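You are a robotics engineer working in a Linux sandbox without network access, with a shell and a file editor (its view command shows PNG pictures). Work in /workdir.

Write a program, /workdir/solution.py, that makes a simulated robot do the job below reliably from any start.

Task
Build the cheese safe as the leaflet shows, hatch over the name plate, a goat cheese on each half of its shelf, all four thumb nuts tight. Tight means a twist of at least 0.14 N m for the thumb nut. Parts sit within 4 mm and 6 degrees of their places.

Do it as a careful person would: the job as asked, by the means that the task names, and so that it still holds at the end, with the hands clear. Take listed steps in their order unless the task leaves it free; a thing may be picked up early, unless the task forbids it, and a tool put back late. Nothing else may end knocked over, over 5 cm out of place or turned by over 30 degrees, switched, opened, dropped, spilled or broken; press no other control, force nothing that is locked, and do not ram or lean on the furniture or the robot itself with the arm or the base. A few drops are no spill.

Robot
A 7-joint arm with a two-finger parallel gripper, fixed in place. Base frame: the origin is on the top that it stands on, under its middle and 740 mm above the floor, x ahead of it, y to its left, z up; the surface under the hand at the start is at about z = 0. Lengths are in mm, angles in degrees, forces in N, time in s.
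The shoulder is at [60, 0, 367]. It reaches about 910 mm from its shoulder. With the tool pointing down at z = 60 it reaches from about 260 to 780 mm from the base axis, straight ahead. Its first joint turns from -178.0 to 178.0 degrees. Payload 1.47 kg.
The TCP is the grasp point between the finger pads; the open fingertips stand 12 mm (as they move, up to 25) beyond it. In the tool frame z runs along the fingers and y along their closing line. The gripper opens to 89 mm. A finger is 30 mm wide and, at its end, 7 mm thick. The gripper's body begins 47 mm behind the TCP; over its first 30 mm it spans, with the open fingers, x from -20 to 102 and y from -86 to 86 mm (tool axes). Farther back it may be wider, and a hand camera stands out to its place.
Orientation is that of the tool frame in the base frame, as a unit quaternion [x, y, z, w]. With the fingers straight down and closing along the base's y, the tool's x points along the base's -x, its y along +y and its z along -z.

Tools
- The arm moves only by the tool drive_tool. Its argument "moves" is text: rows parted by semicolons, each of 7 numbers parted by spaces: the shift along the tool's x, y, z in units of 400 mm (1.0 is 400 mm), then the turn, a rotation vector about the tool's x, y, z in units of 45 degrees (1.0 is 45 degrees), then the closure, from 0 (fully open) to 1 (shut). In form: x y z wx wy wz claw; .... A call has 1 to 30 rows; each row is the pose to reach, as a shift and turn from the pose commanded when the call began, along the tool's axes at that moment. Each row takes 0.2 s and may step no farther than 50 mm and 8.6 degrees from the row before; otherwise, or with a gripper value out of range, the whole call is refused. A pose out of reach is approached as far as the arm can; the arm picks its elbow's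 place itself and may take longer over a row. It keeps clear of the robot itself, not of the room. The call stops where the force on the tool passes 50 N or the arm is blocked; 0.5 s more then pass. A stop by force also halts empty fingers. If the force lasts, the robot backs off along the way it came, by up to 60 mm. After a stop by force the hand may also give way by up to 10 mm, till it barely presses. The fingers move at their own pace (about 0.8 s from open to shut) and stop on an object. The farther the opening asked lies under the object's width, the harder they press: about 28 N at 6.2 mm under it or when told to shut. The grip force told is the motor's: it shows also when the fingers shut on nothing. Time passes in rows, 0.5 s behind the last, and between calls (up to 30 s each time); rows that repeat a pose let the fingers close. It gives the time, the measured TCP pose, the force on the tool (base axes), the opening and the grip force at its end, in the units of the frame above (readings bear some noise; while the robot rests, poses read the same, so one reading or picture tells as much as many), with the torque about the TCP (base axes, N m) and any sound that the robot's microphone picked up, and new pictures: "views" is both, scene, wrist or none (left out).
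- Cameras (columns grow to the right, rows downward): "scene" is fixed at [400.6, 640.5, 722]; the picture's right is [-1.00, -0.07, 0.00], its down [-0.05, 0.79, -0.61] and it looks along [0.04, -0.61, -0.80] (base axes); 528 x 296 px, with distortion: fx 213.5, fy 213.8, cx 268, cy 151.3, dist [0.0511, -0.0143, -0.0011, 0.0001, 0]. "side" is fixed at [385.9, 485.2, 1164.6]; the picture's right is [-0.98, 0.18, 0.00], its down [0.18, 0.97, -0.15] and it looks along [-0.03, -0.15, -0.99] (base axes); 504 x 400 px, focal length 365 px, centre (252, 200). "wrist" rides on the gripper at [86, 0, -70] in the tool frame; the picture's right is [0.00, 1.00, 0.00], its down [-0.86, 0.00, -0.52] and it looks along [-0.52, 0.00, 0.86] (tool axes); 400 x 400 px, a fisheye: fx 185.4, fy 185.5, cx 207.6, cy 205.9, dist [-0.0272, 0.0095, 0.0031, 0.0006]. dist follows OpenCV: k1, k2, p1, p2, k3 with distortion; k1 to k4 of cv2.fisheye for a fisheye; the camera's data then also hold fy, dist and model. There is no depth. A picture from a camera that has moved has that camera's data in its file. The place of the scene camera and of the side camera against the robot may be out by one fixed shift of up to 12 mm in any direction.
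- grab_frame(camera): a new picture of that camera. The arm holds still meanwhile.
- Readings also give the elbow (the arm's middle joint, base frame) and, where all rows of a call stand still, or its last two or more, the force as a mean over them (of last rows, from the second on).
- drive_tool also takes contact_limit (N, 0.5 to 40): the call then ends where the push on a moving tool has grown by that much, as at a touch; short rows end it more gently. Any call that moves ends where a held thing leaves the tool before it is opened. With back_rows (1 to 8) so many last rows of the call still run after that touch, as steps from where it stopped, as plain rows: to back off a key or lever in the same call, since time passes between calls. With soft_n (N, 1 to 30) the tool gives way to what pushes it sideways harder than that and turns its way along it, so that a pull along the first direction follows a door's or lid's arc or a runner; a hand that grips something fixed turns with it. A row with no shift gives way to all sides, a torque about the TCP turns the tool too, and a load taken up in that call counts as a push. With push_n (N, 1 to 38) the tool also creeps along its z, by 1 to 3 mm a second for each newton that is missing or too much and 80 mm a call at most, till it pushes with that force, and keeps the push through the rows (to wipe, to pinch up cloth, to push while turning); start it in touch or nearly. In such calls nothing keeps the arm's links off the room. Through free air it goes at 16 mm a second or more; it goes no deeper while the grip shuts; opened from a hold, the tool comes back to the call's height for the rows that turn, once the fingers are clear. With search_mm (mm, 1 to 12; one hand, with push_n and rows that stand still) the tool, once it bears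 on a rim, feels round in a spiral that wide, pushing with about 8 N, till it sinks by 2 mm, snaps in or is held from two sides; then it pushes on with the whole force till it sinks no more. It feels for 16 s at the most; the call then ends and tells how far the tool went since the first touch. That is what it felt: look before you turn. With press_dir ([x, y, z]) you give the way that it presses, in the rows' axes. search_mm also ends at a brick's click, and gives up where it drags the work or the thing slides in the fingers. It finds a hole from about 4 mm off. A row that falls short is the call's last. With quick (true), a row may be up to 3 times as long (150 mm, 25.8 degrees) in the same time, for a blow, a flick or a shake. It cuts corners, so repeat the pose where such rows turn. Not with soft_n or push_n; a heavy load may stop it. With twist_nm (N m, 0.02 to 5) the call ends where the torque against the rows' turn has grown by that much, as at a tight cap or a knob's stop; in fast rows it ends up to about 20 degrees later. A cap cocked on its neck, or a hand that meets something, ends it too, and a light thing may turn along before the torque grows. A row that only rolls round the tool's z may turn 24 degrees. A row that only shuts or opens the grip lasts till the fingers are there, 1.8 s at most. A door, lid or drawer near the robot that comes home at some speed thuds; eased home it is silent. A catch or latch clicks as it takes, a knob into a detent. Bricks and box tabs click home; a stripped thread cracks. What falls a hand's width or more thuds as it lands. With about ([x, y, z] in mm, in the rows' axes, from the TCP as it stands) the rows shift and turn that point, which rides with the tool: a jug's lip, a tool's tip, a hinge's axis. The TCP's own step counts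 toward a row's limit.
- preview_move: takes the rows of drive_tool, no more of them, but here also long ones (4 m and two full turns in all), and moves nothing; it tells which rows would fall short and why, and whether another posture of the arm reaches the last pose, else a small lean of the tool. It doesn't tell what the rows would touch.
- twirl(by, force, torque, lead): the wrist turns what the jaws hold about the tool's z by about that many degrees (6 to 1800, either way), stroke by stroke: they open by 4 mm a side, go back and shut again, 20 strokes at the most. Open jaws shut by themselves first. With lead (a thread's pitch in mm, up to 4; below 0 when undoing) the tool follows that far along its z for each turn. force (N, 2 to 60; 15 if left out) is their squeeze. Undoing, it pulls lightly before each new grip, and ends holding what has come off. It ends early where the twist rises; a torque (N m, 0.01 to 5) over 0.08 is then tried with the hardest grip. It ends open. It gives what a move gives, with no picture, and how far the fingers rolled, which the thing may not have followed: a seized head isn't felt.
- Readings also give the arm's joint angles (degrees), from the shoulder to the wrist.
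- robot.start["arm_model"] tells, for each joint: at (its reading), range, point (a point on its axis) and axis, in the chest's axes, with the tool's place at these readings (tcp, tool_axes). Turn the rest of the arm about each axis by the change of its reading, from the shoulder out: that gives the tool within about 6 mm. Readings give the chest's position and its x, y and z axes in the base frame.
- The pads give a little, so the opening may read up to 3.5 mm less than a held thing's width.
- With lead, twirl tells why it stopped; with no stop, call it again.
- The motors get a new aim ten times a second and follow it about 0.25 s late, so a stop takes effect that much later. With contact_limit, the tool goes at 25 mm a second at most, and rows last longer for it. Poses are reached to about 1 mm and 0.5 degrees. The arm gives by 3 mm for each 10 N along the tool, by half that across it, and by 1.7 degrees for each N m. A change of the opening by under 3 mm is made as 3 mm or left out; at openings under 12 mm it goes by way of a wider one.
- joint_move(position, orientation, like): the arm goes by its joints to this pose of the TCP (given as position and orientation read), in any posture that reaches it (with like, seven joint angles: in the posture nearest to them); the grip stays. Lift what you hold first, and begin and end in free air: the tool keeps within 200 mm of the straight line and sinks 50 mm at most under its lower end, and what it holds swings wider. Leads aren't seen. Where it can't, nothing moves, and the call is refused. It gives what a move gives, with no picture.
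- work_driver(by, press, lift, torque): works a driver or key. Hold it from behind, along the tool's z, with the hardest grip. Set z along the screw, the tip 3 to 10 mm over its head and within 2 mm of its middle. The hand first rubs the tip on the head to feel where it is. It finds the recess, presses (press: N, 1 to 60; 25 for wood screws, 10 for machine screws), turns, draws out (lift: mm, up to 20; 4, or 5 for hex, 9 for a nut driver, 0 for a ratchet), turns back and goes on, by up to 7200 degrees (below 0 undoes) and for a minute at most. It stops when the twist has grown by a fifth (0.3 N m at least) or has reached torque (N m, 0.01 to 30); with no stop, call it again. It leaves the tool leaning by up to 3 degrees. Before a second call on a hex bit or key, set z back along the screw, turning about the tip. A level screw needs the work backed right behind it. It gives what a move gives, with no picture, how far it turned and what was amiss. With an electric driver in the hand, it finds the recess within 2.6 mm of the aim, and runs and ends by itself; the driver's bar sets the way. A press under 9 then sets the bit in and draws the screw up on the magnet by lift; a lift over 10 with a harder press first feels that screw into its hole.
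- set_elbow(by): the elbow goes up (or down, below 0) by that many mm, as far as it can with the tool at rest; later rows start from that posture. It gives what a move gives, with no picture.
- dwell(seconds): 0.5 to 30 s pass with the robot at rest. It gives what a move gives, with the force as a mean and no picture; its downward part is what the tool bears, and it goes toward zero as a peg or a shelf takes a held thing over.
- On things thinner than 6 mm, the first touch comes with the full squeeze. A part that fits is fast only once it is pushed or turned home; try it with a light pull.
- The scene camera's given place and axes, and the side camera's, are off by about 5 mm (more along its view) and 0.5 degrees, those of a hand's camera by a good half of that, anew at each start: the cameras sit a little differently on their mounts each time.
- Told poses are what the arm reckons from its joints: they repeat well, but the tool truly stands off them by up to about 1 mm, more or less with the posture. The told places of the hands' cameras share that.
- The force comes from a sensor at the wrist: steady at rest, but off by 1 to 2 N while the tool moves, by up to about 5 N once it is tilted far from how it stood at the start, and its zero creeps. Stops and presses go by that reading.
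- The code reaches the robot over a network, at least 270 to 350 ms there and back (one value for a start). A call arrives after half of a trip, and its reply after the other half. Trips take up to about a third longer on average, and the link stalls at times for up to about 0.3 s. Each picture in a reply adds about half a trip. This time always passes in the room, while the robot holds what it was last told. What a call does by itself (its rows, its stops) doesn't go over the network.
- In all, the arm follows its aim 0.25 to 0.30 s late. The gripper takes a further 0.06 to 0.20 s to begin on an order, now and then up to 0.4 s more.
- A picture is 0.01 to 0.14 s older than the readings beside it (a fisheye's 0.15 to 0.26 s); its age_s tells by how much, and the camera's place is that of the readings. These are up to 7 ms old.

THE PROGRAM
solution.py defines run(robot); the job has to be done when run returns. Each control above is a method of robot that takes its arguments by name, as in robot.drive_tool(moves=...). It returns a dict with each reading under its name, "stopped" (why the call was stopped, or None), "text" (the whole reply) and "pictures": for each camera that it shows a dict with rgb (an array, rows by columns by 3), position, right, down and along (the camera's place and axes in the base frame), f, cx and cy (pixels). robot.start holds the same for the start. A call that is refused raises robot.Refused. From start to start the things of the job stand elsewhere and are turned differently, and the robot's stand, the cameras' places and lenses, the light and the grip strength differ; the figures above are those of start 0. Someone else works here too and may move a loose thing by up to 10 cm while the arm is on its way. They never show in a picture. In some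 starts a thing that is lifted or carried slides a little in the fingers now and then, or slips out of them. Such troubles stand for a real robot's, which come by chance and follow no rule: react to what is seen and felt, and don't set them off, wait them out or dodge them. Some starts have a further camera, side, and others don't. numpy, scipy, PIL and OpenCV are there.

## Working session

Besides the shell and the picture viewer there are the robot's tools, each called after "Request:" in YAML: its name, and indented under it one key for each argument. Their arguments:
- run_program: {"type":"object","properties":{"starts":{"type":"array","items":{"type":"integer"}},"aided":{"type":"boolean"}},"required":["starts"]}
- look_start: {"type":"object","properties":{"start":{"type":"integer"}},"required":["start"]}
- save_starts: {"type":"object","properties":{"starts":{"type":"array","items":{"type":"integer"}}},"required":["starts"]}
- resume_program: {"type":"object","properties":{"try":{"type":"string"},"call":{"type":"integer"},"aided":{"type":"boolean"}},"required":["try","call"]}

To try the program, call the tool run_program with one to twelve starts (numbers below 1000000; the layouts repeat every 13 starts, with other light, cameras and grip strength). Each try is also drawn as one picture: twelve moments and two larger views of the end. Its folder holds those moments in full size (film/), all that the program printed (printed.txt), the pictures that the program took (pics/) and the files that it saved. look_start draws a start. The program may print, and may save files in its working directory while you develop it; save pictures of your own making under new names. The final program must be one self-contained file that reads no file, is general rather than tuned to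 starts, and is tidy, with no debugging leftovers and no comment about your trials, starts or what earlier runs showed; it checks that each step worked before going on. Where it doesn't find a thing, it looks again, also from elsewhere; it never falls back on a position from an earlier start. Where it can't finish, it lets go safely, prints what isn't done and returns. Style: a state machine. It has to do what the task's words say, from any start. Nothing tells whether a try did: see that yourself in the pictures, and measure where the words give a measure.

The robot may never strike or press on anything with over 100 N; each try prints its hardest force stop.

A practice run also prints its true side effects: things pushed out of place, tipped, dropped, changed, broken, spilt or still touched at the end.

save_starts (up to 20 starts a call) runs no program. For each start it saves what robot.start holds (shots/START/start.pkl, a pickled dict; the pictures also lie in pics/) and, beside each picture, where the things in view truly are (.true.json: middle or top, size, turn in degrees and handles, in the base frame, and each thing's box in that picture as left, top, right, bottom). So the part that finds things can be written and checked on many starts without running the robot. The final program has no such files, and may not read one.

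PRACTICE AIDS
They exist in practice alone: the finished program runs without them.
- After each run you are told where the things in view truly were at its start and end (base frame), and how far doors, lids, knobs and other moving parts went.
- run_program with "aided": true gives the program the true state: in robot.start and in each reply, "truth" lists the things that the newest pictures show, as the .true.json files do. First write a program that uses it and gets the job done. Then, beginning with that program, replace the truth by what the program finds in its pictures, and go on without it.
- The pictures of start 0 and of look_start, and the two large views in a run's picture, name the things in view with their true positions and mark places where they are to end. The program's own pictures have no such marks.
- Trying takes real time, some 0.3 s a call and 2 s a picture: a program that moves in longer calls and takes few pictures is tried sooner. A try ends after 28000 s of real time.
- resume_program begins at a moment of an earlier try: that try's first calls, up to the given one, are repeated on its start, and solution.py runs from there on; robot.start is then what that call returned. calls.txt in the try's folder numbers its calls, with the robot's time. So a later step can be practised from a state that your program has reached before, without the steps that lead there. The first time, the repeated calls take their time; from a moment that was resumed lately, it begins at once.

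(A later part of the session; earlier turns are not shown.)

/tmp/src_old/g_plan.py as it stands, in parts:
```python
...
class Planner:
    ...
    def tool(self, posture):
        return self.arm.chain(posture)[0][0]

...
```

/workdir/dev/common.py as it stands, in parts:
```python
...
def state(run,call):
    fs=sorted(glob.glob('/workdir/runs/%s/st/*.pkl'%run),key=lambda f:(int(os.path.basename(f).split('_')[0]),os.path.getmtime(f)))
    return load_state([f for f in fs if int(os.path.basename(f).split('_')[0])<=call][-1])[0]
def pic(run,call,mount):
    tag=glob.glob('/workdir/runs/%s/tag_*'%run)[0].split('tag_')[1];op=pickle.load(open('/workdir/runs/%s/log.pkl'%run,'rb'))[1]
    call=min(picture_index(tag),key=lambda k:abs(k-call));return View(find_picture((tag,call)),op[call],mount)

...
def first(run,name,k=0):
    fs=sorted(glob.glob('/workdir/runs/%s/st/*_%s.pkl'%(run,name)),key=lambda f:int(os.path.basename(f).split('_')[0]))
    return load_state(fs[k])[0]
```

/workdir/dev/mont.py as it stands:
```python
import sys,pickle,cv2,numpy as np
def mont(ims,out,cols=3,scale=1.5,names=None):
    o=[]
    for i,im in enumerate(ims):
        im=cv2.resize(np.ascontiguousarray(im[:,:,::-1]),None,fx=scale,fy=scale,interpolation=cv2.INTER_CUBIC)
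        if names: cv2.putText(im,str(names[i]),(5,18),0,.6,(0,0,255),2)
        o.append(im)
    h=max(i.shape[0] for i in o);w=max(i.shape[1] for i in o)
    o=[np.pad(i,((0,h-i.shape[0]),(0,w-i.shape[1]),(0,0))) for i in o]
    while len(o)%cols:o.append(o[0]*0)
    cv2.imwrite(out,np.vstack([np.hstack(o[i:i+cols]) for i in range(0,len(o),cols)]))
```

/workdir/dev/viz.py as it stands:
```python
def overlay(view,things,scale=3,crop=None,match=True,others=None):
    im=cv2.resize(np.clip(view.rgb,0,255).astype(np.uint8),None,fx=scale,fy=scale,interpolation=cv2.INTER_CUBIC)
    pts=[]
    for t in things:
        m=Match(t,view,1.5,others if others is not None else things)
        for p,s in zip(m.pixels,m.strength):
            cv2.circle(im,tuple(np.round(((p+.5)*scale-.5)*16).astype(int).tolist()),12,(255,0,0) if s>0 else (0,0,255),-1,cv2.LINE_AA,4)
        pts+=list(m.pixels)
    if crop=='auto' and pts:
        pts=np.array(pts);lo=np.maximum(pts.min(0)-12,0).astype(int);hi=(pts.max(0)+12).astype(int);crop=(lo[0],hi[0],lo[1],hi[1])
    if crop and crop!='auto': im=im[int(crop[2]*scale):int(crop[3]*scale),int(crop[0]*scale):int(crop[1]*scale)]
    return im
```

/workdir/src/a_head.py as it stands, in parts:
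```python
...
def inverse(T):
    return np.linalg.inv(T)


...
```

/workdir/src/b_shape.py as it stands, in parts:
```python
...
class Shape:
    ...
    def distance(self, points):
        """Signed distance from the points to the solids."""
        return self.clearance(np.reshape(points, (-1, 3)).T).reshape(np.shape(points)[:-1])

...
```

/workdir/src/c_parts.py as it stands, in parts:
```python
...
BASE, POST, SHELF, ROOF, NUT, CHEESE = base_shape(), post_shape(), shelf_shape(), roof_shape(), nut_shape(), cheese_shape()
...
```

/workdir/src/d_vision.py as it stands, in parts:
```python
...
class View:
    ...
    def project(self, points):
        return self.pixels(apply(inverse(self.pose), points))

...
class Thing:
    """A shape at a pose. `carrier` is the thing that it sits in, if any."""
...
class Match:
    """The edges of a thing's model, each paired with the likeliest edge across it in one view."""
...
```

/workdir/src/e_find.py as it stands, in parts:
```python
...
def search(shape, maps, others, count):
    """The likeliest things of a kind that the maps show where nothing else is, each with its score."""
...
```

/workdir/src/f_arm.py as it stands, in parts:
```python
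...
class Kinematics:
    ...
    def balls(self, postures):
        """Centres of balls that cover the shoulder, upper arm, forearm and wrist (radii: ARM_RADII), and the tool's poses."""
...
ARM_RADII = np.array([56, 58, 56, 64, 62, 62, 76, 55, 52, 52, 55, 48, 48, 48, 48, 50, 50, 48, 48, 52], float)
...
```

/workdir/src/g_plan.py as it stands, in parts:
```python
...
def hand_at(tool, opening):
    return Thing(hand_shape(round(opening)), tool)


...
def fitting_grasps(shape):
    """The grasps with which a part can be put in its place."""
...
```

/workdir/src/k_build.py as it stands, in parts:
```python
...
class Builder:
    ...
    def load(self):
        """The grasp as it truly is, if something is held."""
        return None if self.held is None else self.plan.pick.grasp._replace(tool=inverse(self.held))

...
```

```bash
cd /workdir; sed -n 240,332p runs/023_start41/trace.txt | cut -c1-170
```

```text
INSERT call 559 t 957 cpu 96
  [570] rest True -2.9 (-0.3 -0.6 3.2)
  [570] seat True height -2.9 (0.05 -0.02 -0.01 -0.03 -0.1 -0) (-0.3 -0.6 3.2)
RELEASE call 571 t 970 cpu 96
LOCATE call 573 t 974 cpu 96
  [577] refind nut 0.59 (84.5 462.6 10.1) (5.2 0.8)
  [577] plan nut None cost 4.0 (-20.99 8.18 14 77.6 54.34 54.34) (90 450 10)
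GRASP call 577 t 978 cpu 104
  [582] last look 0.67 (0.6 1.6)
  [585] grip 29.2 26 (-0.2 -0.2 0.3 0.02 0.03 -0.01)
CARRY call 587 t 1007 cpu 104
  [590] in hand 0.31 (-2.42 -0.52 3.36 0.37 -8.12 -0.26) 29.2 (0.27 0.26 0.25 0.18 0.14 0.31 0.22 0.25 0.1)
CARRY call 590 t 1012 cpu 104
  [592] in hand 0.38 (-4.52 -0.75 6.37 0.42 -10.49 -0.18) 29.2 (0.36 0.33 0.37 0.38 0.2 0.37 0.27 0.34 0.11)
  [594] in hand 0.39 (-4.26 -0.84 6.6 0.17 -13.77 0.22) 29.2 (0.38 0.36 0.39 0.39 0.1 0.37 0.31 0.34 0.16)
CARRY call 595 t 1024 cpu 105
  [597] in hand 0.44 (-6.42 -0.64 9.63 -0.17 -16.61 0.61) 29.2 (0.44 0.4 0.43 0.44 0.13 0.44 0.37 0.43 0.13)
  [599] in hand 0.46 (-6.71 -0.53 9.22 -0.61 -13.92 1.13) 29.2 (0.44 0.46 0.43 0.43 0.12 0.41 0.4 0.43 0.13)
INSERT call 600 t 1032 cpu 105
  [617] rest True -10.3 (-0.4 0.3 1.9)
  [617] seat False height -10.3 (0.04 -0.34 -0.04 -0.51 -0.07 0) (-0.4 0.3 1.9)
insert: the nut does not go in
RECOVER call 617 t 1051 cpu 105
CARRY call 620 t 1060 cpu 105
  [622] in hand 0.55 (-7.14 -0.49 10.09 -1.03 -17.32 1.69) 28.8 (0.55 0.55 0.55 0.55 0.09 0.54 0.52 0.54 0.15)
CARRY call 622 t 1061 cpu 105
  [624] in hand 0.59 (-7.51 -0.52 10.54 -1.24 -17.58 2.08) 28.8 (0.59 0.58 0.58 0.54 0.12 0.56 0.55 0.57 0.12)
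  [626] in hand 0.56 (-9.86 -0.59 14.14 -1.31 -20.58 2.17) 28.8 (0.55 0.54 0.55 0.56 0.13 0.51 0.51 0.53 0.15)
  [628] in hand 0.54 (-10.12 -0.44 14.59 -1.51 -20.71 2.33) 28.8 (0.54 0.53 0.53 0.5 0.1 0.43 0.5 0.51 0.11)
INSERT call 629 t 1072 cpu 105
  [647] rest False -12 (-0.2 0.4 0.3)
  [647] seat False height -12.0 (0.21 -0.11 -0.04 -0.2 -0.31 -0.06) (-0.2 0.4 0.3)
insert: the nut does not go in
RECOVER call 647 t 1092 cpu 105
PARK call 650 t 1102 cpu 105
CARRY call 650 t 1102 cpu 105
  [653] in hand 0.55 (-10.1 -0.53 13.96 -1.13 -18.15 1.87) 28.8 (0.54 0.55 0.45 0.42 0 0.39 0.54 0.42 0.02)
  [655] in hand 0.54 (-9.32 -0.64 12.08 -0.96 -15.14 1.89) 28.8 (0.54 0.54 0.49 0.36 0.1 0.3 0.53 0.46 0.08)
PARK call 656 t 1116 cpu 106
CARRY call 656 t 1116 cpu 106
  [658] in hand 0.56 (-9.06 -0.69 11.97 -0.64 -14.82 1.43) 28.8 (0.56 0.55 0.55 0.48 0.01 0.43 0.55 0.24 0.03)
  [660] in hand 0.54 (-8.38 -0.67 11.12 -0.67 -14.38 1.46) 28.8 (0.54 0.53 0.52 0.4 0.06 0.33 0.54 0.48 0.1)
INSERT call 661 t 1125 cpu 106
  [677] rest True -9.3 (0.1 -0.2 1.3)
  [677] seat False height -9.3 (-0.01 -0.01 0 -0.02 0.03 0) (0.1 -0.2 1.3)
insert: the nut does not go in
RECOVER call 677 t 1142 cpu 106
CARRY call 680 t 1152 cpu 106
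  [682] in hand 0.63 (-8.31 -0.82 11.08 -0.4 -14.26 1.26) 28.8 (0.63 0.61 0.61 0.53 0.05 0.49 0.59 0.17 0.04)
  [684] in hand 0.68 (-6.85 -0.72 7.32 -0.49 -6.09 1.37) 28.8 (0.63 0.66 0.6 0.43 0.05 0.39 0.68 0.51 0.11)
PARK call 685 t 1162 cpu 106
CARRY call 685 t 1162 cpu 106
  [687] in hand 0.64 (-6.62 -0.67 7.1 -0.54 -5.94 1.36) 28.8 (0.64 0.62 0.61 0.59 0.01 0.55 0.59 0.59 0.12)
  [689] in hand 0.75 (-6.43 -0.58 6.92 -0.75 -5.82 1.51) 28.8 (0.75 0.73 0.72 0.73 0.73 0.66 0.69 0.7 0.14)
INSERT call 690 t 1171 cpu 107
  [703] rest True -5.7 (0 -0.3 1.6)
  [703] seat True height -5.7 (-0.03 0.13 -0.05 0.19 0.07 -0) (0 -0.3 1.6)
RELEASE call 704 t 1186 cpu 107
CHOOSE call 706 t 1191 cpu 107
LOCATE call 706 t 1191 cpu 119
  [712] refind nut 0.62 (447.8 137.7 10.5) (0.6 1.5)
  [712] plan nut None cost 4.7 (-21.49 0.04 4.63 0.07 70 -0.1) (14 340 10)
GRASP call 712 t 1211 cpu 135
  [716] last look 0.72 (0.9 3)
  [719] grip 19.5 25.9 (-1.1 0.6 0.2 -0.06 0.1 0.02)
CARRY call 721 t 1247 cpu 135
  [724] in hand 0.58 (0.28 -0.18 0.5 0.07 4.63 0.02) 19.5 (0.55 0.58 0.46 0.57 0.39 0.41 0.52 0.42 0.19)
CARRY call 724 t 1251 cpu 135
  [726] in hand 0.52 (0.9 0 -0.39 -0.07 4.94 -0.14) 19.5 (0.52 0.52 0.51 0.31 0.43 0.42 0.49 0.41 0.24)
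  [728] in hand 0.66 (0.55 -0.18 -0.61 -0.12 5.72 -0.41) 19.5 (0.66 0.63 0.65 0.56 0.32 0.53 0.39 0.49 0.19)
INSERT call 729 t 1261 cpu 135
  [738] rest True -0.4 (0.3 0.9 3.6)
  [738] seat True height -0.4 (-0.07 -0.02 -0.02 -0.03 0.12 -0) (0.3 0.9 3.6)
RELEASE call 739 t 1272 cpu 135
LOCATE call 741 t 1276 cpu 135
  [745] refind nut 0.62 (-1.7 337 11) (4.4 3.2)
  [745] plan nut None cost 8.1 (-22.13 -0.01 30.03 -159.66 -0.02 -83.11) (-20 360 0)
GRASP call 745 t 1281 cpu 137
  [750] last look 0.41 (0.8 0.8)
  [753] grip 19.1 25.8 (0 0.1 0.2 -0.02 -0.01 -0.01)
CARRY call 755 t 1300 cpu 137
  [758] in hand 0.53 (-2.2 -0.15 3.49 0.14 8.53 0.04) 19.1 (0.33 0.49 0.24 0.32 0.53 0.22 0.43 0.2 0.42)
CARRY call 758 t 1305 cpu 137
  [760] in hand 0.62 (-4.59 0.11 6.59 -0.12 8.95 -0.07) 19.1 (0.61 0.53 0.56 0.62 0.56 0.48 0.44 0.29 -0)
  [762] in hand 0.66 (-4.94 0.1 6.82 -0.11 9.3 -0.06) 19.1 (0.66 0.59 0.6 0.58 0.54 0.58 0.63 0.56 -0)
INSERT call 763 t 1315 cpu 137
  [776] rest True -5 (0.5 -0.8 3.7)
  [776] seat True height -5.0 (-0.02 -0.02 0.01 -0.03 0.02 -0.03) (0.5 -0.8 3.7)
RELEASE call 777 t 1330 cpu 137
LOCATE call 779 t 1334 cpu 137
  [784] refind nut 0.47 (-18.3 364 14.5) (4.4 103.4)
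  [784] plan nut back right nut cost 1.3 (0 0 41 180 0 0) (610 269 176)
GRASP call 784 t 1341 cpu 139
```

```bash
cd /workdir; cat > dev/t57.py <<'E'
exec(open('/workdir/dev/common.py').read())
ims=[];lab=[]
for run,cs in (('023_start41',(789,798,816,846)),('023_start48',(715,722,729)),('023_start49',(582,589,591))):
  for c in cs:
    b=state(run,c);v=pic(run,c,b.arm.mount)
    t=Thing(NUT,v.tool@inverse(fitting_grasps(NUT)[0].tool))
    if c in (789,715,582): t=b.thing
    if c==846: t=b.thing
    u=v.project(t.middle);r=36
    im=cv2.resize(np.clip(cv2.getRectSubPix(v.rgb,(2*r,2*r),tuple(u.astype(float)))*150/v.light,0,255).astype(np.uint8),(384,384),interpolation=cv2.INTER_CUBIC)
    for q in Match(t,v,1.5).pixels: cv2.circle(im,tuple(((q-u+r)*192/r).astype(int).tolist()),2,(255,0,255),-1)
    ims.append(im);lab.append('%s:%d'%(run[-2:],c))
mont(ims,'/workdir/v/a.png',4,1,lab)
E
python dev/t57.py
```

```text
(no output)
```

View /workdir/v/a.png

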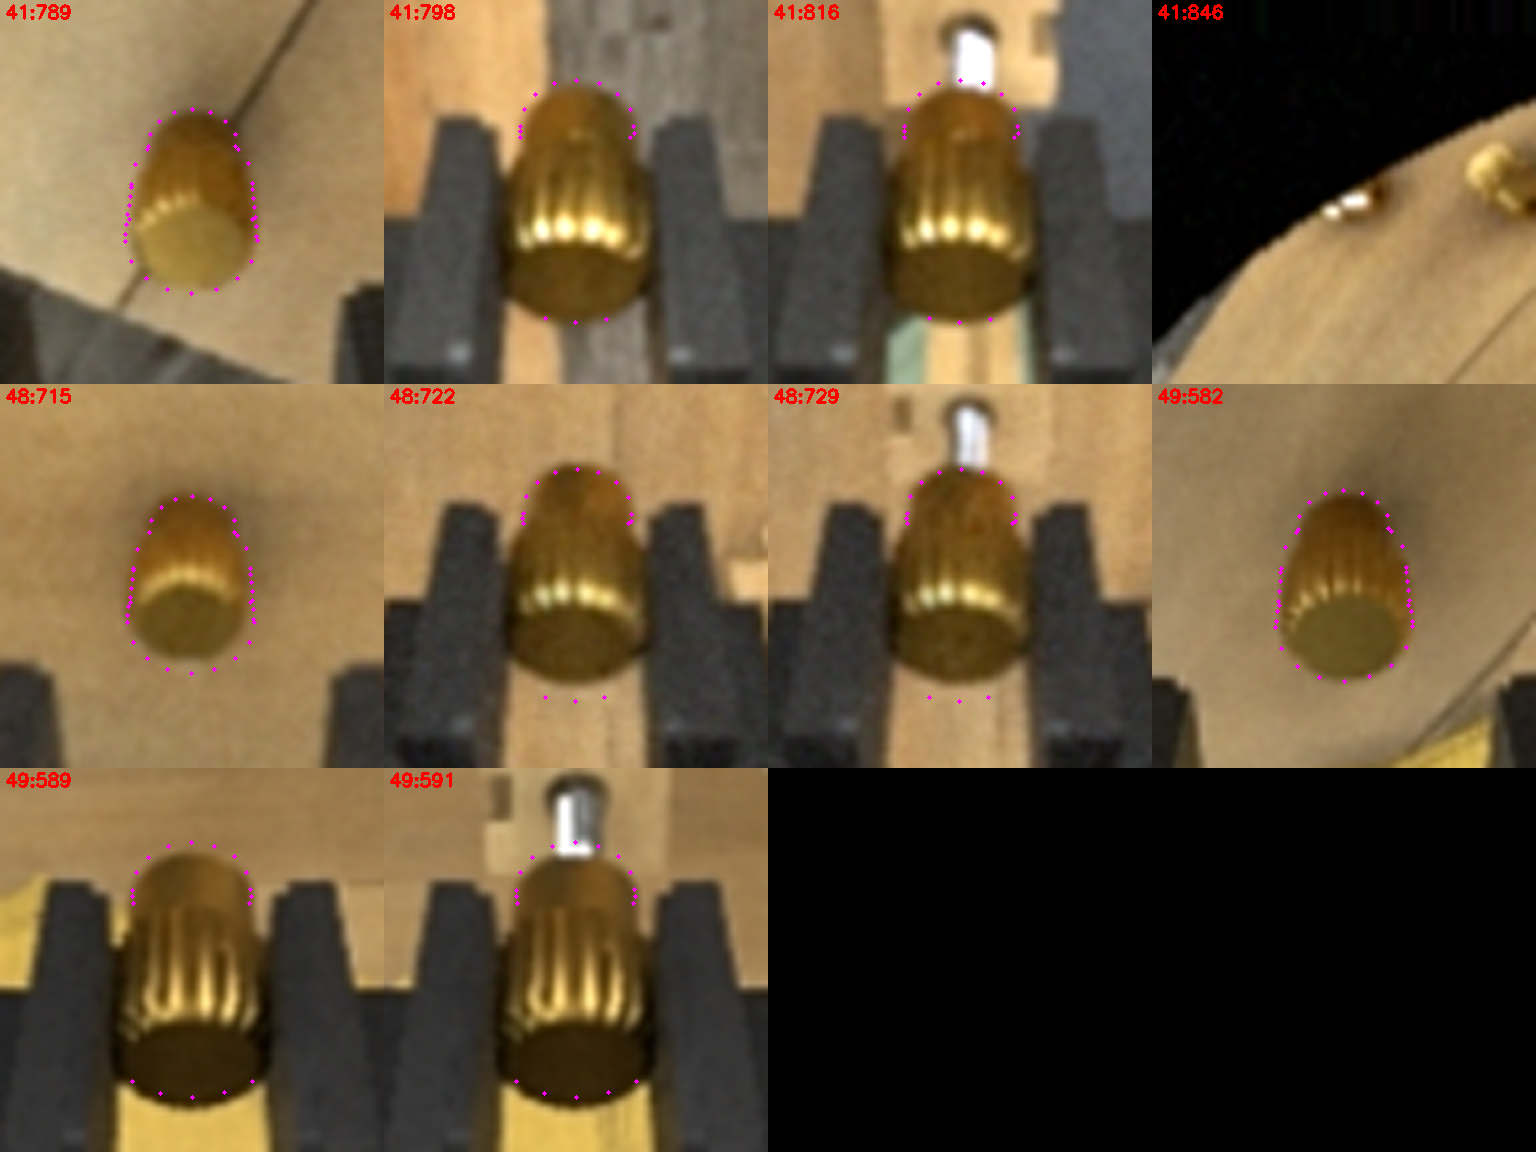

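```bash
cd /workdir; cat > dev/t58.py <<'E'
exec(open('/workdir/dev/common.py').read())
np.set_printoptions(precision=0,suppress=True,linewidth=200)
K=first('023_start41','INSPECT').arm.kinematics
pole=np.array([(-100,170,z) for z in range(120,1300,10)],float)
def clear(a,b):
    Q=np.linspace(a,b,15);B,T=K.balls(Q)
    d=np.linalg.norm(B[:,:,:2]-(-100,170),axis=2)-ARM_RADII
    i,j=np.unravel_index(d.argmin(),d.shape)
    h=[hand_at(t,89).distance(pole).min() for t in T]
    return d.min(),j,B[i,j,2],min(h),i
R=[]
for r in sorted(glob.glob('/workdir/runs/02[123]_*')):
    L=pickle.load(open(r+'/log.pkl','rb'))[0];last=None;seen=set()
    for c,n,kw,d in L:
        if n=='joint_move' and last is not None:
            a=np.array(last['joint angles']);b=np.array(kw['like']);key=tuple(np.round(np.r_[a,b]/3))
            if key not in seen:
                seen.add(key);cl=clear(a,b);st='REFUSED' if isinstance(d,str) else 'STOP '+d['stopped'][:50] if d['stopped'] else 'ok'
                if st!='ok' or min(cl[0],cl[3])<62: R.append((min(cl[0],cl[3]),r[-11:],c,st,'arm %.0f ball %d z %.0f hand %.0f at %d'%cl,a,b))
        if isinstance(d,dict) and 'joint angles' in d: last=d
for x in sorted(R,key=lambda x:x[0]):
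    if not (x[1].endswith('43') and x[3]!='ok'): print(*x[1:])
E
python dev/t58.py | cut -c1-210
```

```text
023_start39 93 REFUSED arm -46 ball 17 z 931 hand -10 at 3 [ 88. -38.  21.  92.   1.  40. -24.] [ 81. -42.  14. 110.  -0.  36. -25.]
023_start45 214 REFUSED arm -43 ball 11 z 786 hand 120 at 14 [63. -1. 44. 92. -8. 85. 99.] [ 45. -26.  46.  91.  17.  94.  87.]
023_start47 195 REFUSED arm -42 ball 11 z 804 hand 128 at 12 [ 63.  -1.  44.  89. -11.  81.  98.] [ 44. -26.  46.  84.  10.  87.  85.]
023_start48 843 REFUSED arm -42 ball 11 z 804 hand 128 at 12 [ 63.  -1.  44.  88. -12.  81.  99.] [ 44. -26.  46.  84.  10.  87.  85.]
023_start39 88 REFUSED arm -42 ball 19 z 911 hand 19 at 6 [105. -43.  29.  97.  -4.  34.  -2.] [ 61. -17.   9. 100.  -3.  31. -15.]
023_start49 696 REFUSED arm -41 ball 11 z 804 hand 127 at 12 [ 63.  -1.  44.  89. -12.  81.  99.] [ 45. -26.  46.  84.  10.  87.  85.]
023_start39 95 ok arm -40 ball 17 z 955 hand -10 at 2 [ 88. -38.  21.  92.   1.  40. -24.] [ 57. -15.  17.  72.  15.  40. -44.]
023_start39 90 STOP the arm was blocked (arm near the robot's body); t arm -39 ball 19 z 888 hand 21 at 7 [105. -43.  29.  97.  -4.  34.  -2.] [ 71. -27.   9. 113.  -3.  29.  -4.]
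023_start39 86 REFUSED arm -38 ball 18 z 864 hand -1 at 11 [105. -43.  29.  97.  -4.  34.  -2.] [ 72. -47.  20. 115.  -7.  40.  47.]
023_start39 134 STOP the arm was blocked (hand on the robot's body); th arm -36 ball 14 z 833 hand 98 at 8 [ 77.  -8.  21.  87. -22.  -4.  78.] [122. -23.  26.  88.  -8.   6. 110.]
023_start39 84 REFUSED arm -30 ball 16 z 862 hand 41 at 11 [104. -43.  29.  97.  -4.  34.  -2.] [100. -21.  19.  92. -17.  51. -39.]
023_start49 857 REFUSED arm -14 ball 11 z 829 hand 182 at 14 [ 41.   3.  48.  72.  -8.  58. 131.] [ 30. -23.  49.  76.  16.  75. 111.]
023_start49 1006 REFUSED arm 5 ball 11 z 829 hand 200 at 14 [ 36.   3.  48.  73.  -8.  58. 131.] [ 25. -23.  49.  76.  17.  74. 111.]
023_start39 136 ok arm 8 ball 19 z 965 hand 79 at 0 [ 92. -12.  12.  72. -22.   5.  61.] [ 69. -21.   8. 104. -19.  25.  91.]
023_start45 426 ok arm 34 ball 5 z 472 hand 284 at 0 [109.  64. -20.  54. -15. 128. 146.] [102.  48. -22.  58.  -9. 121. 157.]
023_start41 756 ok arm 39 ball 11 z 468 hand 83 at 0 [ 69.  16.  51. 138. -47.  65. -23.] [ 70.  23.  35. 118. -15.  83. -88.]
023_start41 748 ok arm 39 ball 11 z 478 hand 84 at 14 [ 69.  20.  33. 131. -26.  61.  28.] [ 71.  18.  53. 134. -45.  69. -22.]
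023_start39 636 ok arm 40 ball 11 z 667 hand 162 at 0 [104. -11.   3. 118.   3.  79.  18.] [ 73. -16.   2. 120.  -1.  76. -59.]
023_start39 623 ok arm 41 ball 11 z 561 hand 150 at 0 [135.  -9. -26. 139.  -5.  49.  53.] [135. -23. -34. 123.  -8.  39. 108.]
023_start48 936 ok arm 42 ball 9 z 540 hand 129 at 0 [ 78.  34.  66. 125. -18.  55.  66.] [ 77.  35.  67. 125. -20.  55.  67.]
023_start48 942 ok arm 42 ball 9 z 540 hand 126 at 0 [ 78.  34.  66. 125. -18.  55.  66.] [ 41.  24.  56. 127. -36.  53.  69.]
023_start42 233 REFUSED arm 42 ball 6 z 622 hand 383 at 14 [-68. -17.  -2. 136.   6. 102. 118.] [-73. -41.  -0. 147.   0.  75. 106.]
021_start12 422 ok arm 43 ball 15 z 480 hand 58 at 0 [ 102.  -36.   -3.  165.   -2.   51. -169.] [ 110.  -46.  -16.  157.  -13.   49. -102.]
023_start39 627 ok arm 43 ball 11 z 561 hand 122 at 0 [141.  -9. -31. 139.  -6.  49. 144.] [110. -18.  -9. 119.  -2.  44.  45.]
023_start39 621 ok arm 43 ball 11 z 562 hand 151 at 14 [ 96.   6.  -9. 124.  -4.  49. -30.] [141.  -9. -32. 138.  -6.  50.  54.]
021_start12 420 ok arm 43 ball 15 z 480 hand 77 at 14 [  67.  -22.   -2.  152.   -1.   50. -159.] [ 102.  -36.   -3.  165.   -2.   51. -169.]
023_start48 933 ok arm 45 ball 9 z 538 hand 129 at 14 [ 51.  23.  56. 117. -16.  53.  54.] [ 77.  35.  67. 125. -20.  55.  67.]
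023_start48 842 ok arm 45 ball 9 z 744 hand 227 at 14 [ 79.  24.  45.  93. -33.  75. 112.] [ 62.  -1.  46.  89. -12.  81.  99.]
023_start47 194 ok arm 46 ball 9 z 744 hand 226 at 14 [ 79.  25.  45.  93. -33.  76. 112.] [ 62.  -1.  46.  88. -12.  81.  99.]
023_start49 699 ok arm 46 ball 9 z 744 hand 227 at 0 [ 63.  -1.  44.  89. -12.  81.  99.] [ 75.  -7.  21. 106.  -9.  75. 123.]
023_start39 624 ok arm 46 ball 11 z 561 hand 122 at 14 [130. -22. -29. 124.  -5.  39. 105.] [147. -10. -37. 138.  -8.  50. 145.]
023_start49 695 ok arm 46 ball 9 z 744 hand 227 at 14 [ 79.  24.  45.  93. -33.  75. 112.] [ 62.  -1.  45.  89. -12.  81.  99.]
023_start48 71 ok arm 46 ball 6 z 639 hand 450 at 0 [-66. -34.  -8. 166.   3.  32.  19.] [-43. -23.  -3. 157. -20.  26. -48.]
023_start46 130 ok arm 46 ball 5 z 563 hand 292 at 0 [ -55.  -33.   42.  157. -129.  -50.   38.] [ -73.  -14.   67.  150. -159.  -38.    7.]
023_start47 198 ok arm 46 ball 9 z 744 hand 226 at 0 [ 63.  -1.  45.  88. -11.  81.  99.] [ 74.  -7.  21. 106.  -9.  75. 123.]
023_start45 213 ok arm 47 ball 9 z 734 hand 208 at 14 [ 79.  24.  45.  93. -33.  76. 112.] [ 62.  -1.  45.  92.  -8.  85. 100.]
023_start49 855 ok arm 47 ball 7 z 670 hand 244 at 0 [ 89.  24.  46.  93. -33.  75. 112.] [ 64.  14.  48.  83. -21.  67. 122.]
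023_start45 217 ok arm 47 ball 9 z 734 hand 209 at 0 [63. -1. 44. 92. -8. 85. 99.] [ 75.  -7.  21. 108.  -7.  78. 124.]
023_start48 846 ok arm 47 ball 9 z 744 hand 228 at 0 [ 63.  -1.  44.  88. -12.  81.  99.] [ 75.  -7.  21. 106.  -9.  76. 124.]
023_start48 70 ok arm 47 ball 6 z 640 hand 432 at 14 [-78. -28.  -0. 165.  -0.  43.  12.] [-66. -34.  -7. 165.   4.  32.  18.]
023_start46 129 ok arm 47 ball 5 z 564 hand 312 at 14 [ -45.  -24.   38.  157. -124.  -14.   25.] [ -55.  -33.   41.  157. -129.  -50.   38.]
023_start44 154 ok arm 48 ball 6 z 639 hand 299 at 11 [ -2. -43.  -0. 148.   0. 106.   0.] [-37. -32.  -1. 140.   4. 101.   9.]
023_start40 408 ok arm 48 ball 6 z 600 hand 363 at 14 [-12. -45.  -1. 166.  -1.  60. 108.] [-15. -49.   0. 162.  -0.  57.  29.]
023_start47 498 ok arm 48 ball 6 z 637 hand 454 at 14 [-19. -23.  -1. 152.  -0.  51. -80.] [-27. -35.  -0. 139.  -1.  42. -24.]
023_start40 632 ok arm 48 ball 5 z 537 hand 420 at 0 [-71. -44.  59. 149.  46.  65. 175.] [-96. -69.  54. 149.  24.  29. 167.]
023_start40 409 ok arm 48 ball 6 z 599 hand 396 at 0 [-15. -49.  -0. 162.  -0.  57.  30.] [-13. -45.   0. 166.   0.  59.  17.]
023_start39 628 ok arm 48 ball 9 z 622 hand 167 at 14 [106. -18.  -6. 119.  -0.  43.  44.] [108.  -2.  -0. 133.   2.  55.  18.]
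023_start40 473 ok arm 48 ball 6 z 601 hand 395 at 0 [-14. -48.   1. 159.   1.  70.  46.] [-17. -19.   1. 136.  -1.  68.  15.]
023_start47 499 ok arm 48 ball 6 z 638 hand 488 at 0 [-27. -35.  -0. 139.  -2.  42. -24.] [-20. -23.   0. 152.   0.  51.  10.]
023_start50 125 ok arm 49 ball 6 z 642 hand 456 at 9 [-24. -28.  17. 131. -38. -44.  -6.] [-55. -32.  41. 124. -93. -46.   2.]
023_start50 495 ok arm 49 ball 6 z 644 hand 494 at 14 [-34. -11.  -1. 119.  10.  72.  26.] [-48. -32.   1. 136.  19.  68.  49.]
023_start50 496 ok arm 49 ball 5 z 567 hand 493 at 0 [-47. -32.   0. 136.  19.  68.  49.] [-66.  -8. -11. 139.  17.  62.  48.]
023_start49 853 ok arm 49 ball 7 z 669 hand 245 at 14 [ 74.  25.  46.  93. -33.  76. 112.] [ 88.  25.  46.  93. -33.  76. 113.]
023_start40 466 ok arm 49 ball 6 z 601 hand 364 at 0 [-14. -48.   1. 159.   1.  70.  46.] [ -6. -40.   0. 160.  -9.  66. -50.]
023_start41 795 ok arm 49 ball 11 z 568 hand 121 at 0 [100. -14.   2. 143.   1.  51. 134.] [ 75.   1.   1. 123.   1.  56.  53.]
023_start43 62 ok arm 49 ball 9 z 685 hand 228 at 7 [ 77.   8.  35. 105.   2.  59. -50.] [ 87. -11.  14. 115.   9.  50. -13.]
023_start40 422 ok arm 49 ball 6 z 606 hand 362 at 0 [-14. -47.   2. 164.   1.  63. 118.] [-13. -45.  -0. 166.  -0.  59. 107.]
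023_start49 1000 ok arm 50 ball 6 z 629 hand 291 at 14 [ 90.  18.   1.  95. -16.  69. 102.] [106.  18.  -0.  94. -16.  70. 102.]
023_start40 406 ok arm 51 ball 6 z 607 hand 362 at 0 [-14. -47.   1. 164.   1.  63. 118.] [-13. -45.  -0. 166.  -0.  59. 107.]
023_start40 519 ok arm 51 ball 6 z 600 hand 369 at 14 [-11. -49.  -2. 159.  -1.  69. -42.] [-14. -49.   1. 159.   1.  69.  46.]
023_start40 463 ok arm 51 ball 6 z 600 hand 369 at 14 [-11. -49.  -1. 159.  -1.  70. -42.] [-14. -49.   1. 159.   1.  69.  46.]
023_start41 787 ok arm 51 ball 11 z 553 hand 121 at 14 [ 99.  -3.   4. 147.  -0.  36.  36.] [102. -12.   0. 144.  -0.  47. 119.]
023_start40 638 ok arm 51 ball 6 z 643 hand 446 at 14 [-37. -28.  30. 144.  16.  61. -18.] [ -44.  -30.   36.  144.   19.   62. -111.]
023_start50 535 ok arm 51 ball 5 z 568 hand 462 at 14 [-83. -27.   1. 143. -21.  57. -63.] [-47. -31.  -5. 163. -48.  38. -14.]
023_start48 137 ok arm 52 ball 6 z 645 hand 431 at 2 [-55. -30. -24. 157. 116.   2. -45.] [-95. -35.   3. 165.  82.  31. -95.]
023_start50 537 ok arm 52 ball 5 z 568 hand 456 at 0 [-47. -31.  -5. 163. -48.  38. -14.] [-36. -19. -13. 168. -12.  27. -21.]
023_start49 1002 ok arm 52 ball 6 z 627 hand 252 at 2 [104.  18.   2.  94. -17.  70. 102.] [ 83.  25.  46.  93. -33.  76. 113.]
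023_start48 136 ok arm 52 ball 6 z 645 hand 381 at 14 [-10. -25. -55. 148. 153. -29.   2.] [-53. -30. -26. 157. 118.   1. -48.]
023_start40 78 ok arm 52 ball 6 z 645 hand 290 at 2 [ -22.  -27.   43.  153. -115.  -28.  -13.] [ -0. -31.  38. 153. -72. -12. -44.]
023_start43 65 ok arm 52 ball 11 z 535 hand 103 at 0 [104.  -7.  -1. 145.  16.  57.  33.] [100.  10.   6. 125.  11.  72. -66.]
023_start44 155 ok arm 53 ball 6 z 644 hand 394 at 0 [-36. -32.  -1. 140.   4. 101.   9.] [-71. -20.  -1. 132.   9.  97.  17.]
023_start48 848 ok arm 53 ball 13 z 583 hand 145 at 14 [ 82. -14.   1. 124.  -5.  70. 147.] [ 99. -24.  -0. 141. -16.  66. 106.]
023_start45 219 ok arm 53 ball 13 z 583 hand 145 at 14 [ 82. -14.   0. 125.  -4.  70. 147.] [ 99. -24.  -0. 141. -16.  66. 106.]
021_start12 208 ok arm 53 ball 13 z 583 hand 145 at 14 [ 73. -11.   3. 137.  -8.  56. -11.] [ 99. -24.  -0. 141. -16.  66. 106.]
023_start49 701 ok arm 53 ball 13 z 583 hand 145 at 14 [ 82. -14.   0. 124.  -5.  69. 147.] [ 99. -24.  -0. 141. -16.  66. 106.]
023_start48 305 ok arm 53 ball 6 z 644 hand 480 at 14 [-48. -29. -12. 136.   9.  72.  55.] [-59. -32.   0. 141.  -0.  70.  32.]
023_start49 910 ok arm 53 ball 6 z 629 hand 272 at 14 [  86.   18.    4.   95.   15.   69. -101.] [ 104.   18.    0.   94.   16.   70. -102.]
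023_start47 200 ok arm 53 ball 13 z 583 hand 145 at 14 [ 82. -14.   0. 124.  -5.  70. 147.] [ 99. -24.  -0. 141. -16.  66. 106.]
023_start48 850 ok arm 53 ball 13 z 583 hand 144 at 0 [101. -24.  -2. 141. -17.  66. 107.] [ 79. -24.  -0. 141. -16.  66. 106.]
023_start43 63 ok arm 54 ball 11 z 535 hand 107 at 14 [ 84. -11.  17. 115.  10.  50. -13.] [104.  -6.  -0. 145.  16.  57.  33.]
023_start48 304 ok arm 54 ball 5 z 568 hand 447 at 10 [-10. -37.  -7. 143.   4.  74.  -8.] [-49. -29. -11. 136.   9.  72.  55.]
021_start12 210 ok arm 54 ball 13 z 583 hand 144 at 0 [101. -24.  -2. 141. -17.  66. 107.] [ 79. -24.  -0. 141. -16.  66. 106.]
023_start45 221 ok arm 54 ball 13 z 584 hand 144 at 0 [102. -24.  -2. 141. -17.  66. 107.] [ 79. -24.  -0. 141. -16.  66. 106.]
023_start39 83 ok arm 54 ball 16 z 772 hand 88 at 6 [122. -25.  31. 124. -20.  46.  68.] [106. -42.  29.  96.  -5.  34.  -1.]
023_start47 202 ok arm 54 ball 13 z 583 hand 145 at 0 [102. -24.  -2. 141. -18.  66. 108.] [ 79. -24.  -0. 141. -16.  66. 106.]
023_start40 635 ok arm 54 ball 5 z 559 hand 370 at 4 [-72. -39.  44. 157.  26.  74. 130.] [-53. -26.  26. 138.  32.  63.  62.]
023_start49 703 ok arm 54 ball 13 z 583 hand 145 at 0 [102. -24.  -2. 141. -17.  66. 107.] [ 79. -24.  -0. 141. -16.  66. 106.]
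023_start45 406 ok arm 54 ball 5 z 486 hand 287 at 14 [ 84.  33.  -9.  80. -18. 119. 121.] [103.  60.  -8.  51. -23. 133. 149.]
023_start40 77 ok arm 55 ball 6 z 646 hand 245 at 14 [ -43.  -23.   47.  155. -156.  -44.   14.] [ -22.  -27.   43.  154. -114.  -28.  -15.]
023_start40 412 ok arm 55 ball 6 z 609 hand 361 at 0 [-13. -46.   0. 166.   0.  59.  17.] [-13. -47.  -0. 164.  -0.  63. 120.]
023_start43 61 ok arm 55 ball 8 z 687 hand 243 at 14 [ 74.  25.  48.  95.  -4.  68. -89.] [ 81.   7.  31. 105.   3.  59. -51.]
023_start40 428 ok arm 56 ball 6 z 610 hand 397 at 0 [-13. -45.   0. 166.   0.  59.  17.] [-10. -21.  -7. 144.   1.  56.  88.]
023_start50 126 ok arm 56 ball 5 z 571 hand 405 at 0 [-51. -30.  39. 124. -94. -44.   1.] [ -61.  -23.   50.  138. -127.  -42.    4.]
023_start40 404 ok arm 56 ball 6 z 606 hand 362 at 14 [-16. -26.   1. 145.   1.  61.  87.] [-13. -47.  -0. 164.  -0.  63. 120.]
023_start40 640 ok arm 56 ball 6 z 646 hand 397 at 0 [ -41.  -28.   33.  144.   17.   61. -110.] [  -8.  -20.   36.  142.   13.   55. -116.]
023_start40 636 ok arm 56 ball 6 z 646 hand 478 at 14 [-53. -26.  26. 138.  32.  63.  62.] [-40. -28.  33. 144.  17.  61. -19.]
021_start12 69 ok arm 56 ball 15 z 452 hand 77 at 14 [  99.  -42.  -12.  149.  -11.   34. -124.] [ 116.  -33.  -19.  167.  -15.   45. -160.]
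023_start41 786 ok arm 56 ball 11 z 508 hand 116 at 14 [101.   5.   2. 150.  -1.  25. -47.] [101.  -3.   1. 147.  -0.  36.  36.]
023_start39 80 ok arm 92 ball 12 z 610 hand 56 at 5 [137. -24.  27. 132. -31.  26. 121.] [149.  -6.  22. 150. -41.  60. 140.]
023_start49 912 ok arm 57 ball 6 z 628 hand 242 at 0 [ 101.   18.    4.   94.   14.   69. -101.] [ 80.  25.  47.  95.  -3.  68. -89.]
023_start45 523 ok arm 57 ball 5 z 479 hand 287 at 0 [103.  62.  -6.  52. -24. 131. 152.] [ 97.  42.  -4.  79. -16. 103. 149.]
023_start48 903 ok arm 57 ball 8 z 650 hand 238 at 14 [ 70.  25.  48.  95.  -4.  68. -88.] [ 85.  25.  47.  95.  -3.  68. -89.]
023_start49 375 ok arm 57 ball 5 z 571 hand 511 at 6 [-33. -27.   1. 135.  -1.  50. -24.] [-78. -33.  -0. 133.  -1.  42. -80.]
023_start39 82 ok arm 57 ball 14 z 690 hand 57 at 14 [144.  -7.  28. 150. -40.  59. 139.] [125. -24.  28. 123. -23.  47.  69.]
023_start49 756 ok arm 57 ball 8 z 650 hand 238 at 14 [ 70.  25.  48.  95.  -4.  68. -89.] [ 85.  25.  47.  95.  -3.  68. -89.]
023_start45 274 ok arm 57 ball 8 z 650 hand 239 at 14 [ 70.  25.  48.  95.  -4.  68. -89.] [ 85.  25.  47.  95.  -3.  68. -89.]
023_start47 255 ok arm 57 ball 8 z 650 hand 238 at 14 [ 70.  25.  48.  94.  -4.  68. -88.] [ 85.  25.  47.  95.  -3.  68. -89.]
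021_start12 265 ok arm 57 ball 8 z 649 hand 238 at 0 [ 85.  25.  48.  95.  -3.  68. -89.] [ 79.  19.  24. 106.  -2.  58. -83.]
023_start40 309 ok arm 57 ball 9 z 626 hand 153 at 0 [ 51.   5.  60. 125.   1.  71.  16.] [ 62.  19.  31. 108.  23.  91. -62.]
023_start43 66 ok arm 58 ball 6 z 614 hand 110 at 12 [100.  10.   5. 125.  11.  72. -66.] [  95.   26.   12.  105.    6.   87. -165.]
023_start40 461 ok arm 58 ball 6 z 600 hand 364 at 14 [ -6. -40.   1. 160.  -8.  66. -50.] [-12. -49.  -1. 159.  -1.  69. -42.]
023_start40 468 ok arm 58 ball 6 z 600 hand 364 at 14 [ -5. -40.  -0. 160.  -9.  67. -49.] [-12. -49.  -1. 159.  -1.  69. -42.]
023_start45 506 ok arm 58 ball 5 z 493 hand 287 at 14 [ 83.  33.  -3.  79. -16. 115. 102.] [102.  57.  -6.  47. -28. 139. 146.]
021_start12 71 ok arm 58 ball 15 z 452 hand 61 at 0 [ 117.  -33.  -21.  167.  -16.   45. -158.] [120. -42. -28. 159. -23.  42. -95.]
023_start49 426 ok arm 58 ball 5 z 572 hand 512 at 2 [-48. -29.  -1. 134.  -2.  47. -44.] [-80. -32.  -1. 132.  -1.  42. -83.]
023_start49 758 ok arm 59 ball 8 z 649 hand 238 at 0 [ 84.  25.  48.  95.  -4.  68. -88.] [  53.   29.   31.   86.   26.   55. -102.]
021_start12 263 ok arm 59 ball 8 z 649 hand 239 at 14 [ 69.  26.  49.  95.  -4.  68. -88.] [ 85.  25.  48.  95.  -4.  68. -89.]
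023_start40 634 ok arm 59 ball 5 z 547 hand 370 at 14 [-85. -54.  50. 152.  26.  52. 148.] [-74. -40.  46. 157.  28.  74. 129.]
023_start49 799 ok arm 59 ball 15 z 573 hand 79 at 0 [148. -31. -38. 141.  -4.  64. -89.] [117. -27. -19. 141.   6.  65. -98.]
023_start45 276 ok arm 59 ball 8 z 649 hand 239 at 0 [ 85.  25.  48.  95.  -4.  68. -89.] [ 58.  22.  31.  90.  -3.  54. -98.]
023_start42 77 ok arm 59 ball 13 z 490 hand 87 at 0 [  95.  -17.    2.  156.    1.   40. -114.] [ 97. -17.  -0. 156.  -0.  40. -23.]
023_start41 742 ok arm 59 ball 13 z 423 hand 141 at 14 [ 92. -16. -10. 150.  29.  53.  64.] [100.   1.   0. 155.  -0.  24.  70.]
023_start41 744 ok arm 59 ball 13 z 423 hand 139 at 14 [ 96.   2.   4. 155.  -0.  24.  70.] [100.   1.  -0. 155.  -0.  24.  10.]
023_start49 425 ok arm 59 ball 5 z 573 hand 538 at 14 [-19. -25.   1. 136.  -1.  52.  -6.] [-50. -29.   0. 134.  -1.  47. -45.]
023_start41 747 ok arm 60 ball 13 z 423 hand 141 at 0 [ 92.   1.   8. 155.  -0.  24.  10.] [ 69.  20.  33. 131. -26.  61.  27.]
023_start48 839 ok arm 60 ball 6 z 628 hand 282 at 0 [102.  18.  -1.  94. -15.  70. 101.] [ 90.  22.  23.  94. -24.  73. 107.]
023_start49 692 ok arm 60 ball 6 z 629 hand 282 at 0 [102.  18.  -2.  94. -16.  69. 102.] [ 90.  22.  22.  94. -24.  72. 107.]
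023_start41 781 ok arm 60 ball 11 z 463 hand 92 at 14 [  83.   17.   13.  125.    5.   60. -144.] [ 102.    5.    0.  150.   -0.   25. -137.]
023_start42 75 ok arm 60 ball 13 z 490 hand 87 at 14 [  56.  -27.   -2.  138.   -2.   30. -122.] [  97.  -17.    0.  156.    0.   40. -113.]
023_start41 783 ok arm 60 ball 11 z 463 hand 93 at 14 [  98.    5.    4.  150.   -1.   25. -137.] [102.   5.   0. 150.  -0.  25. -47.]
023_start47 191 ok arm 60 ball 6 z 629 hand 282 at 0 [102.  18.  -1.  95. -16.  69. 101.] [ 90.  22.  22.  94. -25.  72. 107.]
023_start40 81 ok arm 60 ball 11 z 529 hand 106 at 14 [ 42. -27.  32. 154.   4.  26. -94.] [  59.  -19.   34.  156.   43.   48. -119.]
023_start46 128 ok arm 60 ball 6 z 647 hand 385 at 7 [ -6. -35.  -1. 165. -82.  18.  59.] [ -45.  -23.   39.  156. -127.  -14.   28.]
023_start48 905 ok arm 60 ball 8 z 649 hand 237 at 0 [ 84.  25.  49.  95.  -4.  68. -89.] [ 42.  11.  40. 113.  -5.  58. -98.]
023_start45 210 ok arm 60 ball 6 z 629 hand 282 at 0 [102.  18.  -1.  95. -16.  69. 102.] [ 90.  22.  23.  94. -25.  72. 107.]
021_start12 191 ok arm 60 ball 6 z 629 hand 282 at 0 [101.  18.  -1.  94. -16.  69. 101.] [ 90.  22.  23.  94. -25.  73. 107.]
023_start47 257 ok arm 60 ball 6 z 617 hand 239 at 0 [ 84.  26.  48.  94.  -4.  68. -88.] [ 55.  17.  31.  98.  -3.  51. -90.]
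023_start42 79 ok arm 60 ball 13 z 491 hand 108 at 0 [ 97. -17.  -1. 156.  -0.  40. -23.] [ 64. -30.  -0. 167.  -0.  44. -26.]
/021_start2 205 ok arm 60 ball 6 z 629 hand 282 at 0 [101.  18.  -1.  94. -16.  70. 101.] [ 90.  22.  23.  94. -25.  73. 107.]
023_start49 797 ok arm 61 ball 15 z 573 hand 78 at 14 [117.  -7. -32. 118.  -6.  54. -62.] [152. -32. -41. 141.  -6.  64. -86.]
023_start45 208 ok arm 61 ball 6 z 629 hand 308 at 14 [ 84.  18.   1.  94. -16.  70. 102.] [101.  18.  -0.  94. -16.  70. 102.]
023_start40 83 ok arm 61 ball 11 z 529 hand 91 at 0 [  60.  -19.   33.  156.   42.   48. -119.] [ 77. -17.  17. 156.  37.  45. -25.]
/021_start2 203 ok arm 61 ball 6 z 629 hand 308 at 14 [ 84.  18.   2.  94. -16.  70. 102.] [101.  18.  -0.  94. -16.  70. 102.]
021_start12 189 ok arm 61 ball 6 z 629 hand 308 at 14 [ 84.  18.   2.  95. -16.  69. 102.] [101.  18.  -0.  94. -16.  69. 102.]
023_start49 690 ok arm 61 ball 6 z 629 hand 308 at 14 [ 84.  18.   2.  94. -17.  70. 102.] [101.  18.  -0.  94. -16.  70. 102.]
023_start47 189 ok arm 61 ball 6 z 629 hand 308 at 14 [ 84.  18.   2.  94. -17.  70. 102.] [101.  18.  -0.  94. -16.  70. 102.]
023_start48 837 ok arm 61 ball 6 z 629 hand 308 at 14 [ 84.  18.   2.  94. -16.  70. 102.] [101.  18.  -0.  94. -16.  69. 102.]
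023_start45 427 ok arm 61 ball 5 z 523 hand 335 at 0 [102.  48. -22.  58. -10. 121. 157.] [ 96.  33. -24.  62.  -4. 113. 167.]
023_start40 655 ok arm 61 ball 6 z 636 hand 407 at 14 [ 22. -25.   2. 127.   1.  78. -23.] [-17. -36.   0. 133.   0.  83. -65.]
023_start40 760 ok arm 61 ball 6 z 636 hand 424 at 14 [-14. -35.  -1. 133.  -2.  82. -64.] [-17. -36.   0. 133.   0.  83. -65.]
023_start46 145 ok arm 62 ball 6 z 600 hand 328 at 1 [ -10.  -50.    3.  151.   10.   84. -124.] [ -10.  -30.    2.  134.    9.   83. -132.]
023_start48 150 REFUSED arm 75 ball 6 z 637 hand 347 at 4 [-90. -40.  -3. 145.   8.  93.  28.] [-69. -22.  -2. 130.  10.  88.  32.]
023_start44 215 REFUSED arm 96 ball 5 z 586 hand 498 at 14 [-102.  -24.    8.  134. -123.  -32.  -58.] [-66. -21.   4. 132. -90.  -9. -14.]
023_start44 209 REFUSED arm 130 ball 5 z 588 hand 498 at 10 [-102.  -24.    8.  134. -123.  -32.  -58.] [-93. -17.   5. 128. -81.   5. -35.]
023_start44 211 REFUSED arm 130 ball 5 z 588 hand 498 at 10 [-102.  -24.    8.  134. -123.  -32.  -58.] [-93. -17.   5. 127. -81.   5. -34.]
023_start41 468 REFUSED arm 134 ball 2 z 367 hand 722 at 0 [  20.   58.    2.   41.   -1.   81. -129.] [ 12.  45.   1.  29.  -2.  71. -76.]
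023_start41 422 REFUSED arm 135 ball 2 z 367 hand 721 at 0 [  19.   58.    4.   40.   -3.   82. -128.] [ 12.  45.   1.  29.  -2.  71. -76.]
023_start50 541 REFUSED arm 143 ball 5 z 599 hand 423 at 0 [-22.  -8. -26. 173.  20.  15. -26.] [-14.  14. -19. 166.  60. -26. -92.]
023_start50 539 REFUSED arm 143 ball 5 z 599 hand 423 at 0 [-22.  -8. -26. 173.  20.  15. -26.] [-17.   9. -17. 165.  48. -19. -83.]
```

```bash
cd /workdir; grep -H "left the tool\|do not hold\|!!" runs/02[13]_*/trace.txt | grep -v "^[^ ]*:[a-z]*: stopped" | cut -c6-170 | head -30; python - <<'E'
import glob,re
for f in sorted(glob.glob('/workdir/runs/02[13]_*/trace.txt')):
    cur=None;out=[];prev=None
    for l in open(f):
        m=re.search(r'plan (\w+)',l)
        if m: cur=m.group(1);prev=0
        m=re.search(r'in hand (\S+) \((.*?)\)',l)
        if m and cur!='nut':
            v=[float(x) for x in m.group(2).split()]
            if abs(v[2]-prev)>2.5: out.append('%s %s z%.1f x%.1f ry%.1f'%(cur,l.split()[0],v[2],v[0],v[4]))
            prev=v[2]
    print(f[14:25],out[:8])
E
```

```text
023_start39/trace.txt:  [610] stopped drive_tool stopped in row 9: the held thing left the tool; the commanded pose is now the measured one
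023_start47/trace.txt:  [656] stopped drive_tool stopped in row 22: the held thing left the tool; the commanded pose is now the measured one
021_start11 []
021_start12 []
021_start2/ []
021_start8/ []
023_start39 ['roof [329] z3.2 x-1.6 ry-1.3', 'roof [443] z11.5 x0.3 ry0.3']
023_start40 ['hatch [656] z4.9 x-0.9 ry0.1']
023_start41 []
023_start42 []
023_start43 []
023_start44 []
023_start45 []
023_start46 []
023_start47 ['post [428] z3.0 x-2.2 ry1.4', 'roof [503] z6.5 x-1.5 ry-1.1', 'roof [510] z11.7 x-1.6 ry-0.8']
023_start48 []
023_start49 []
023_start50 []
```

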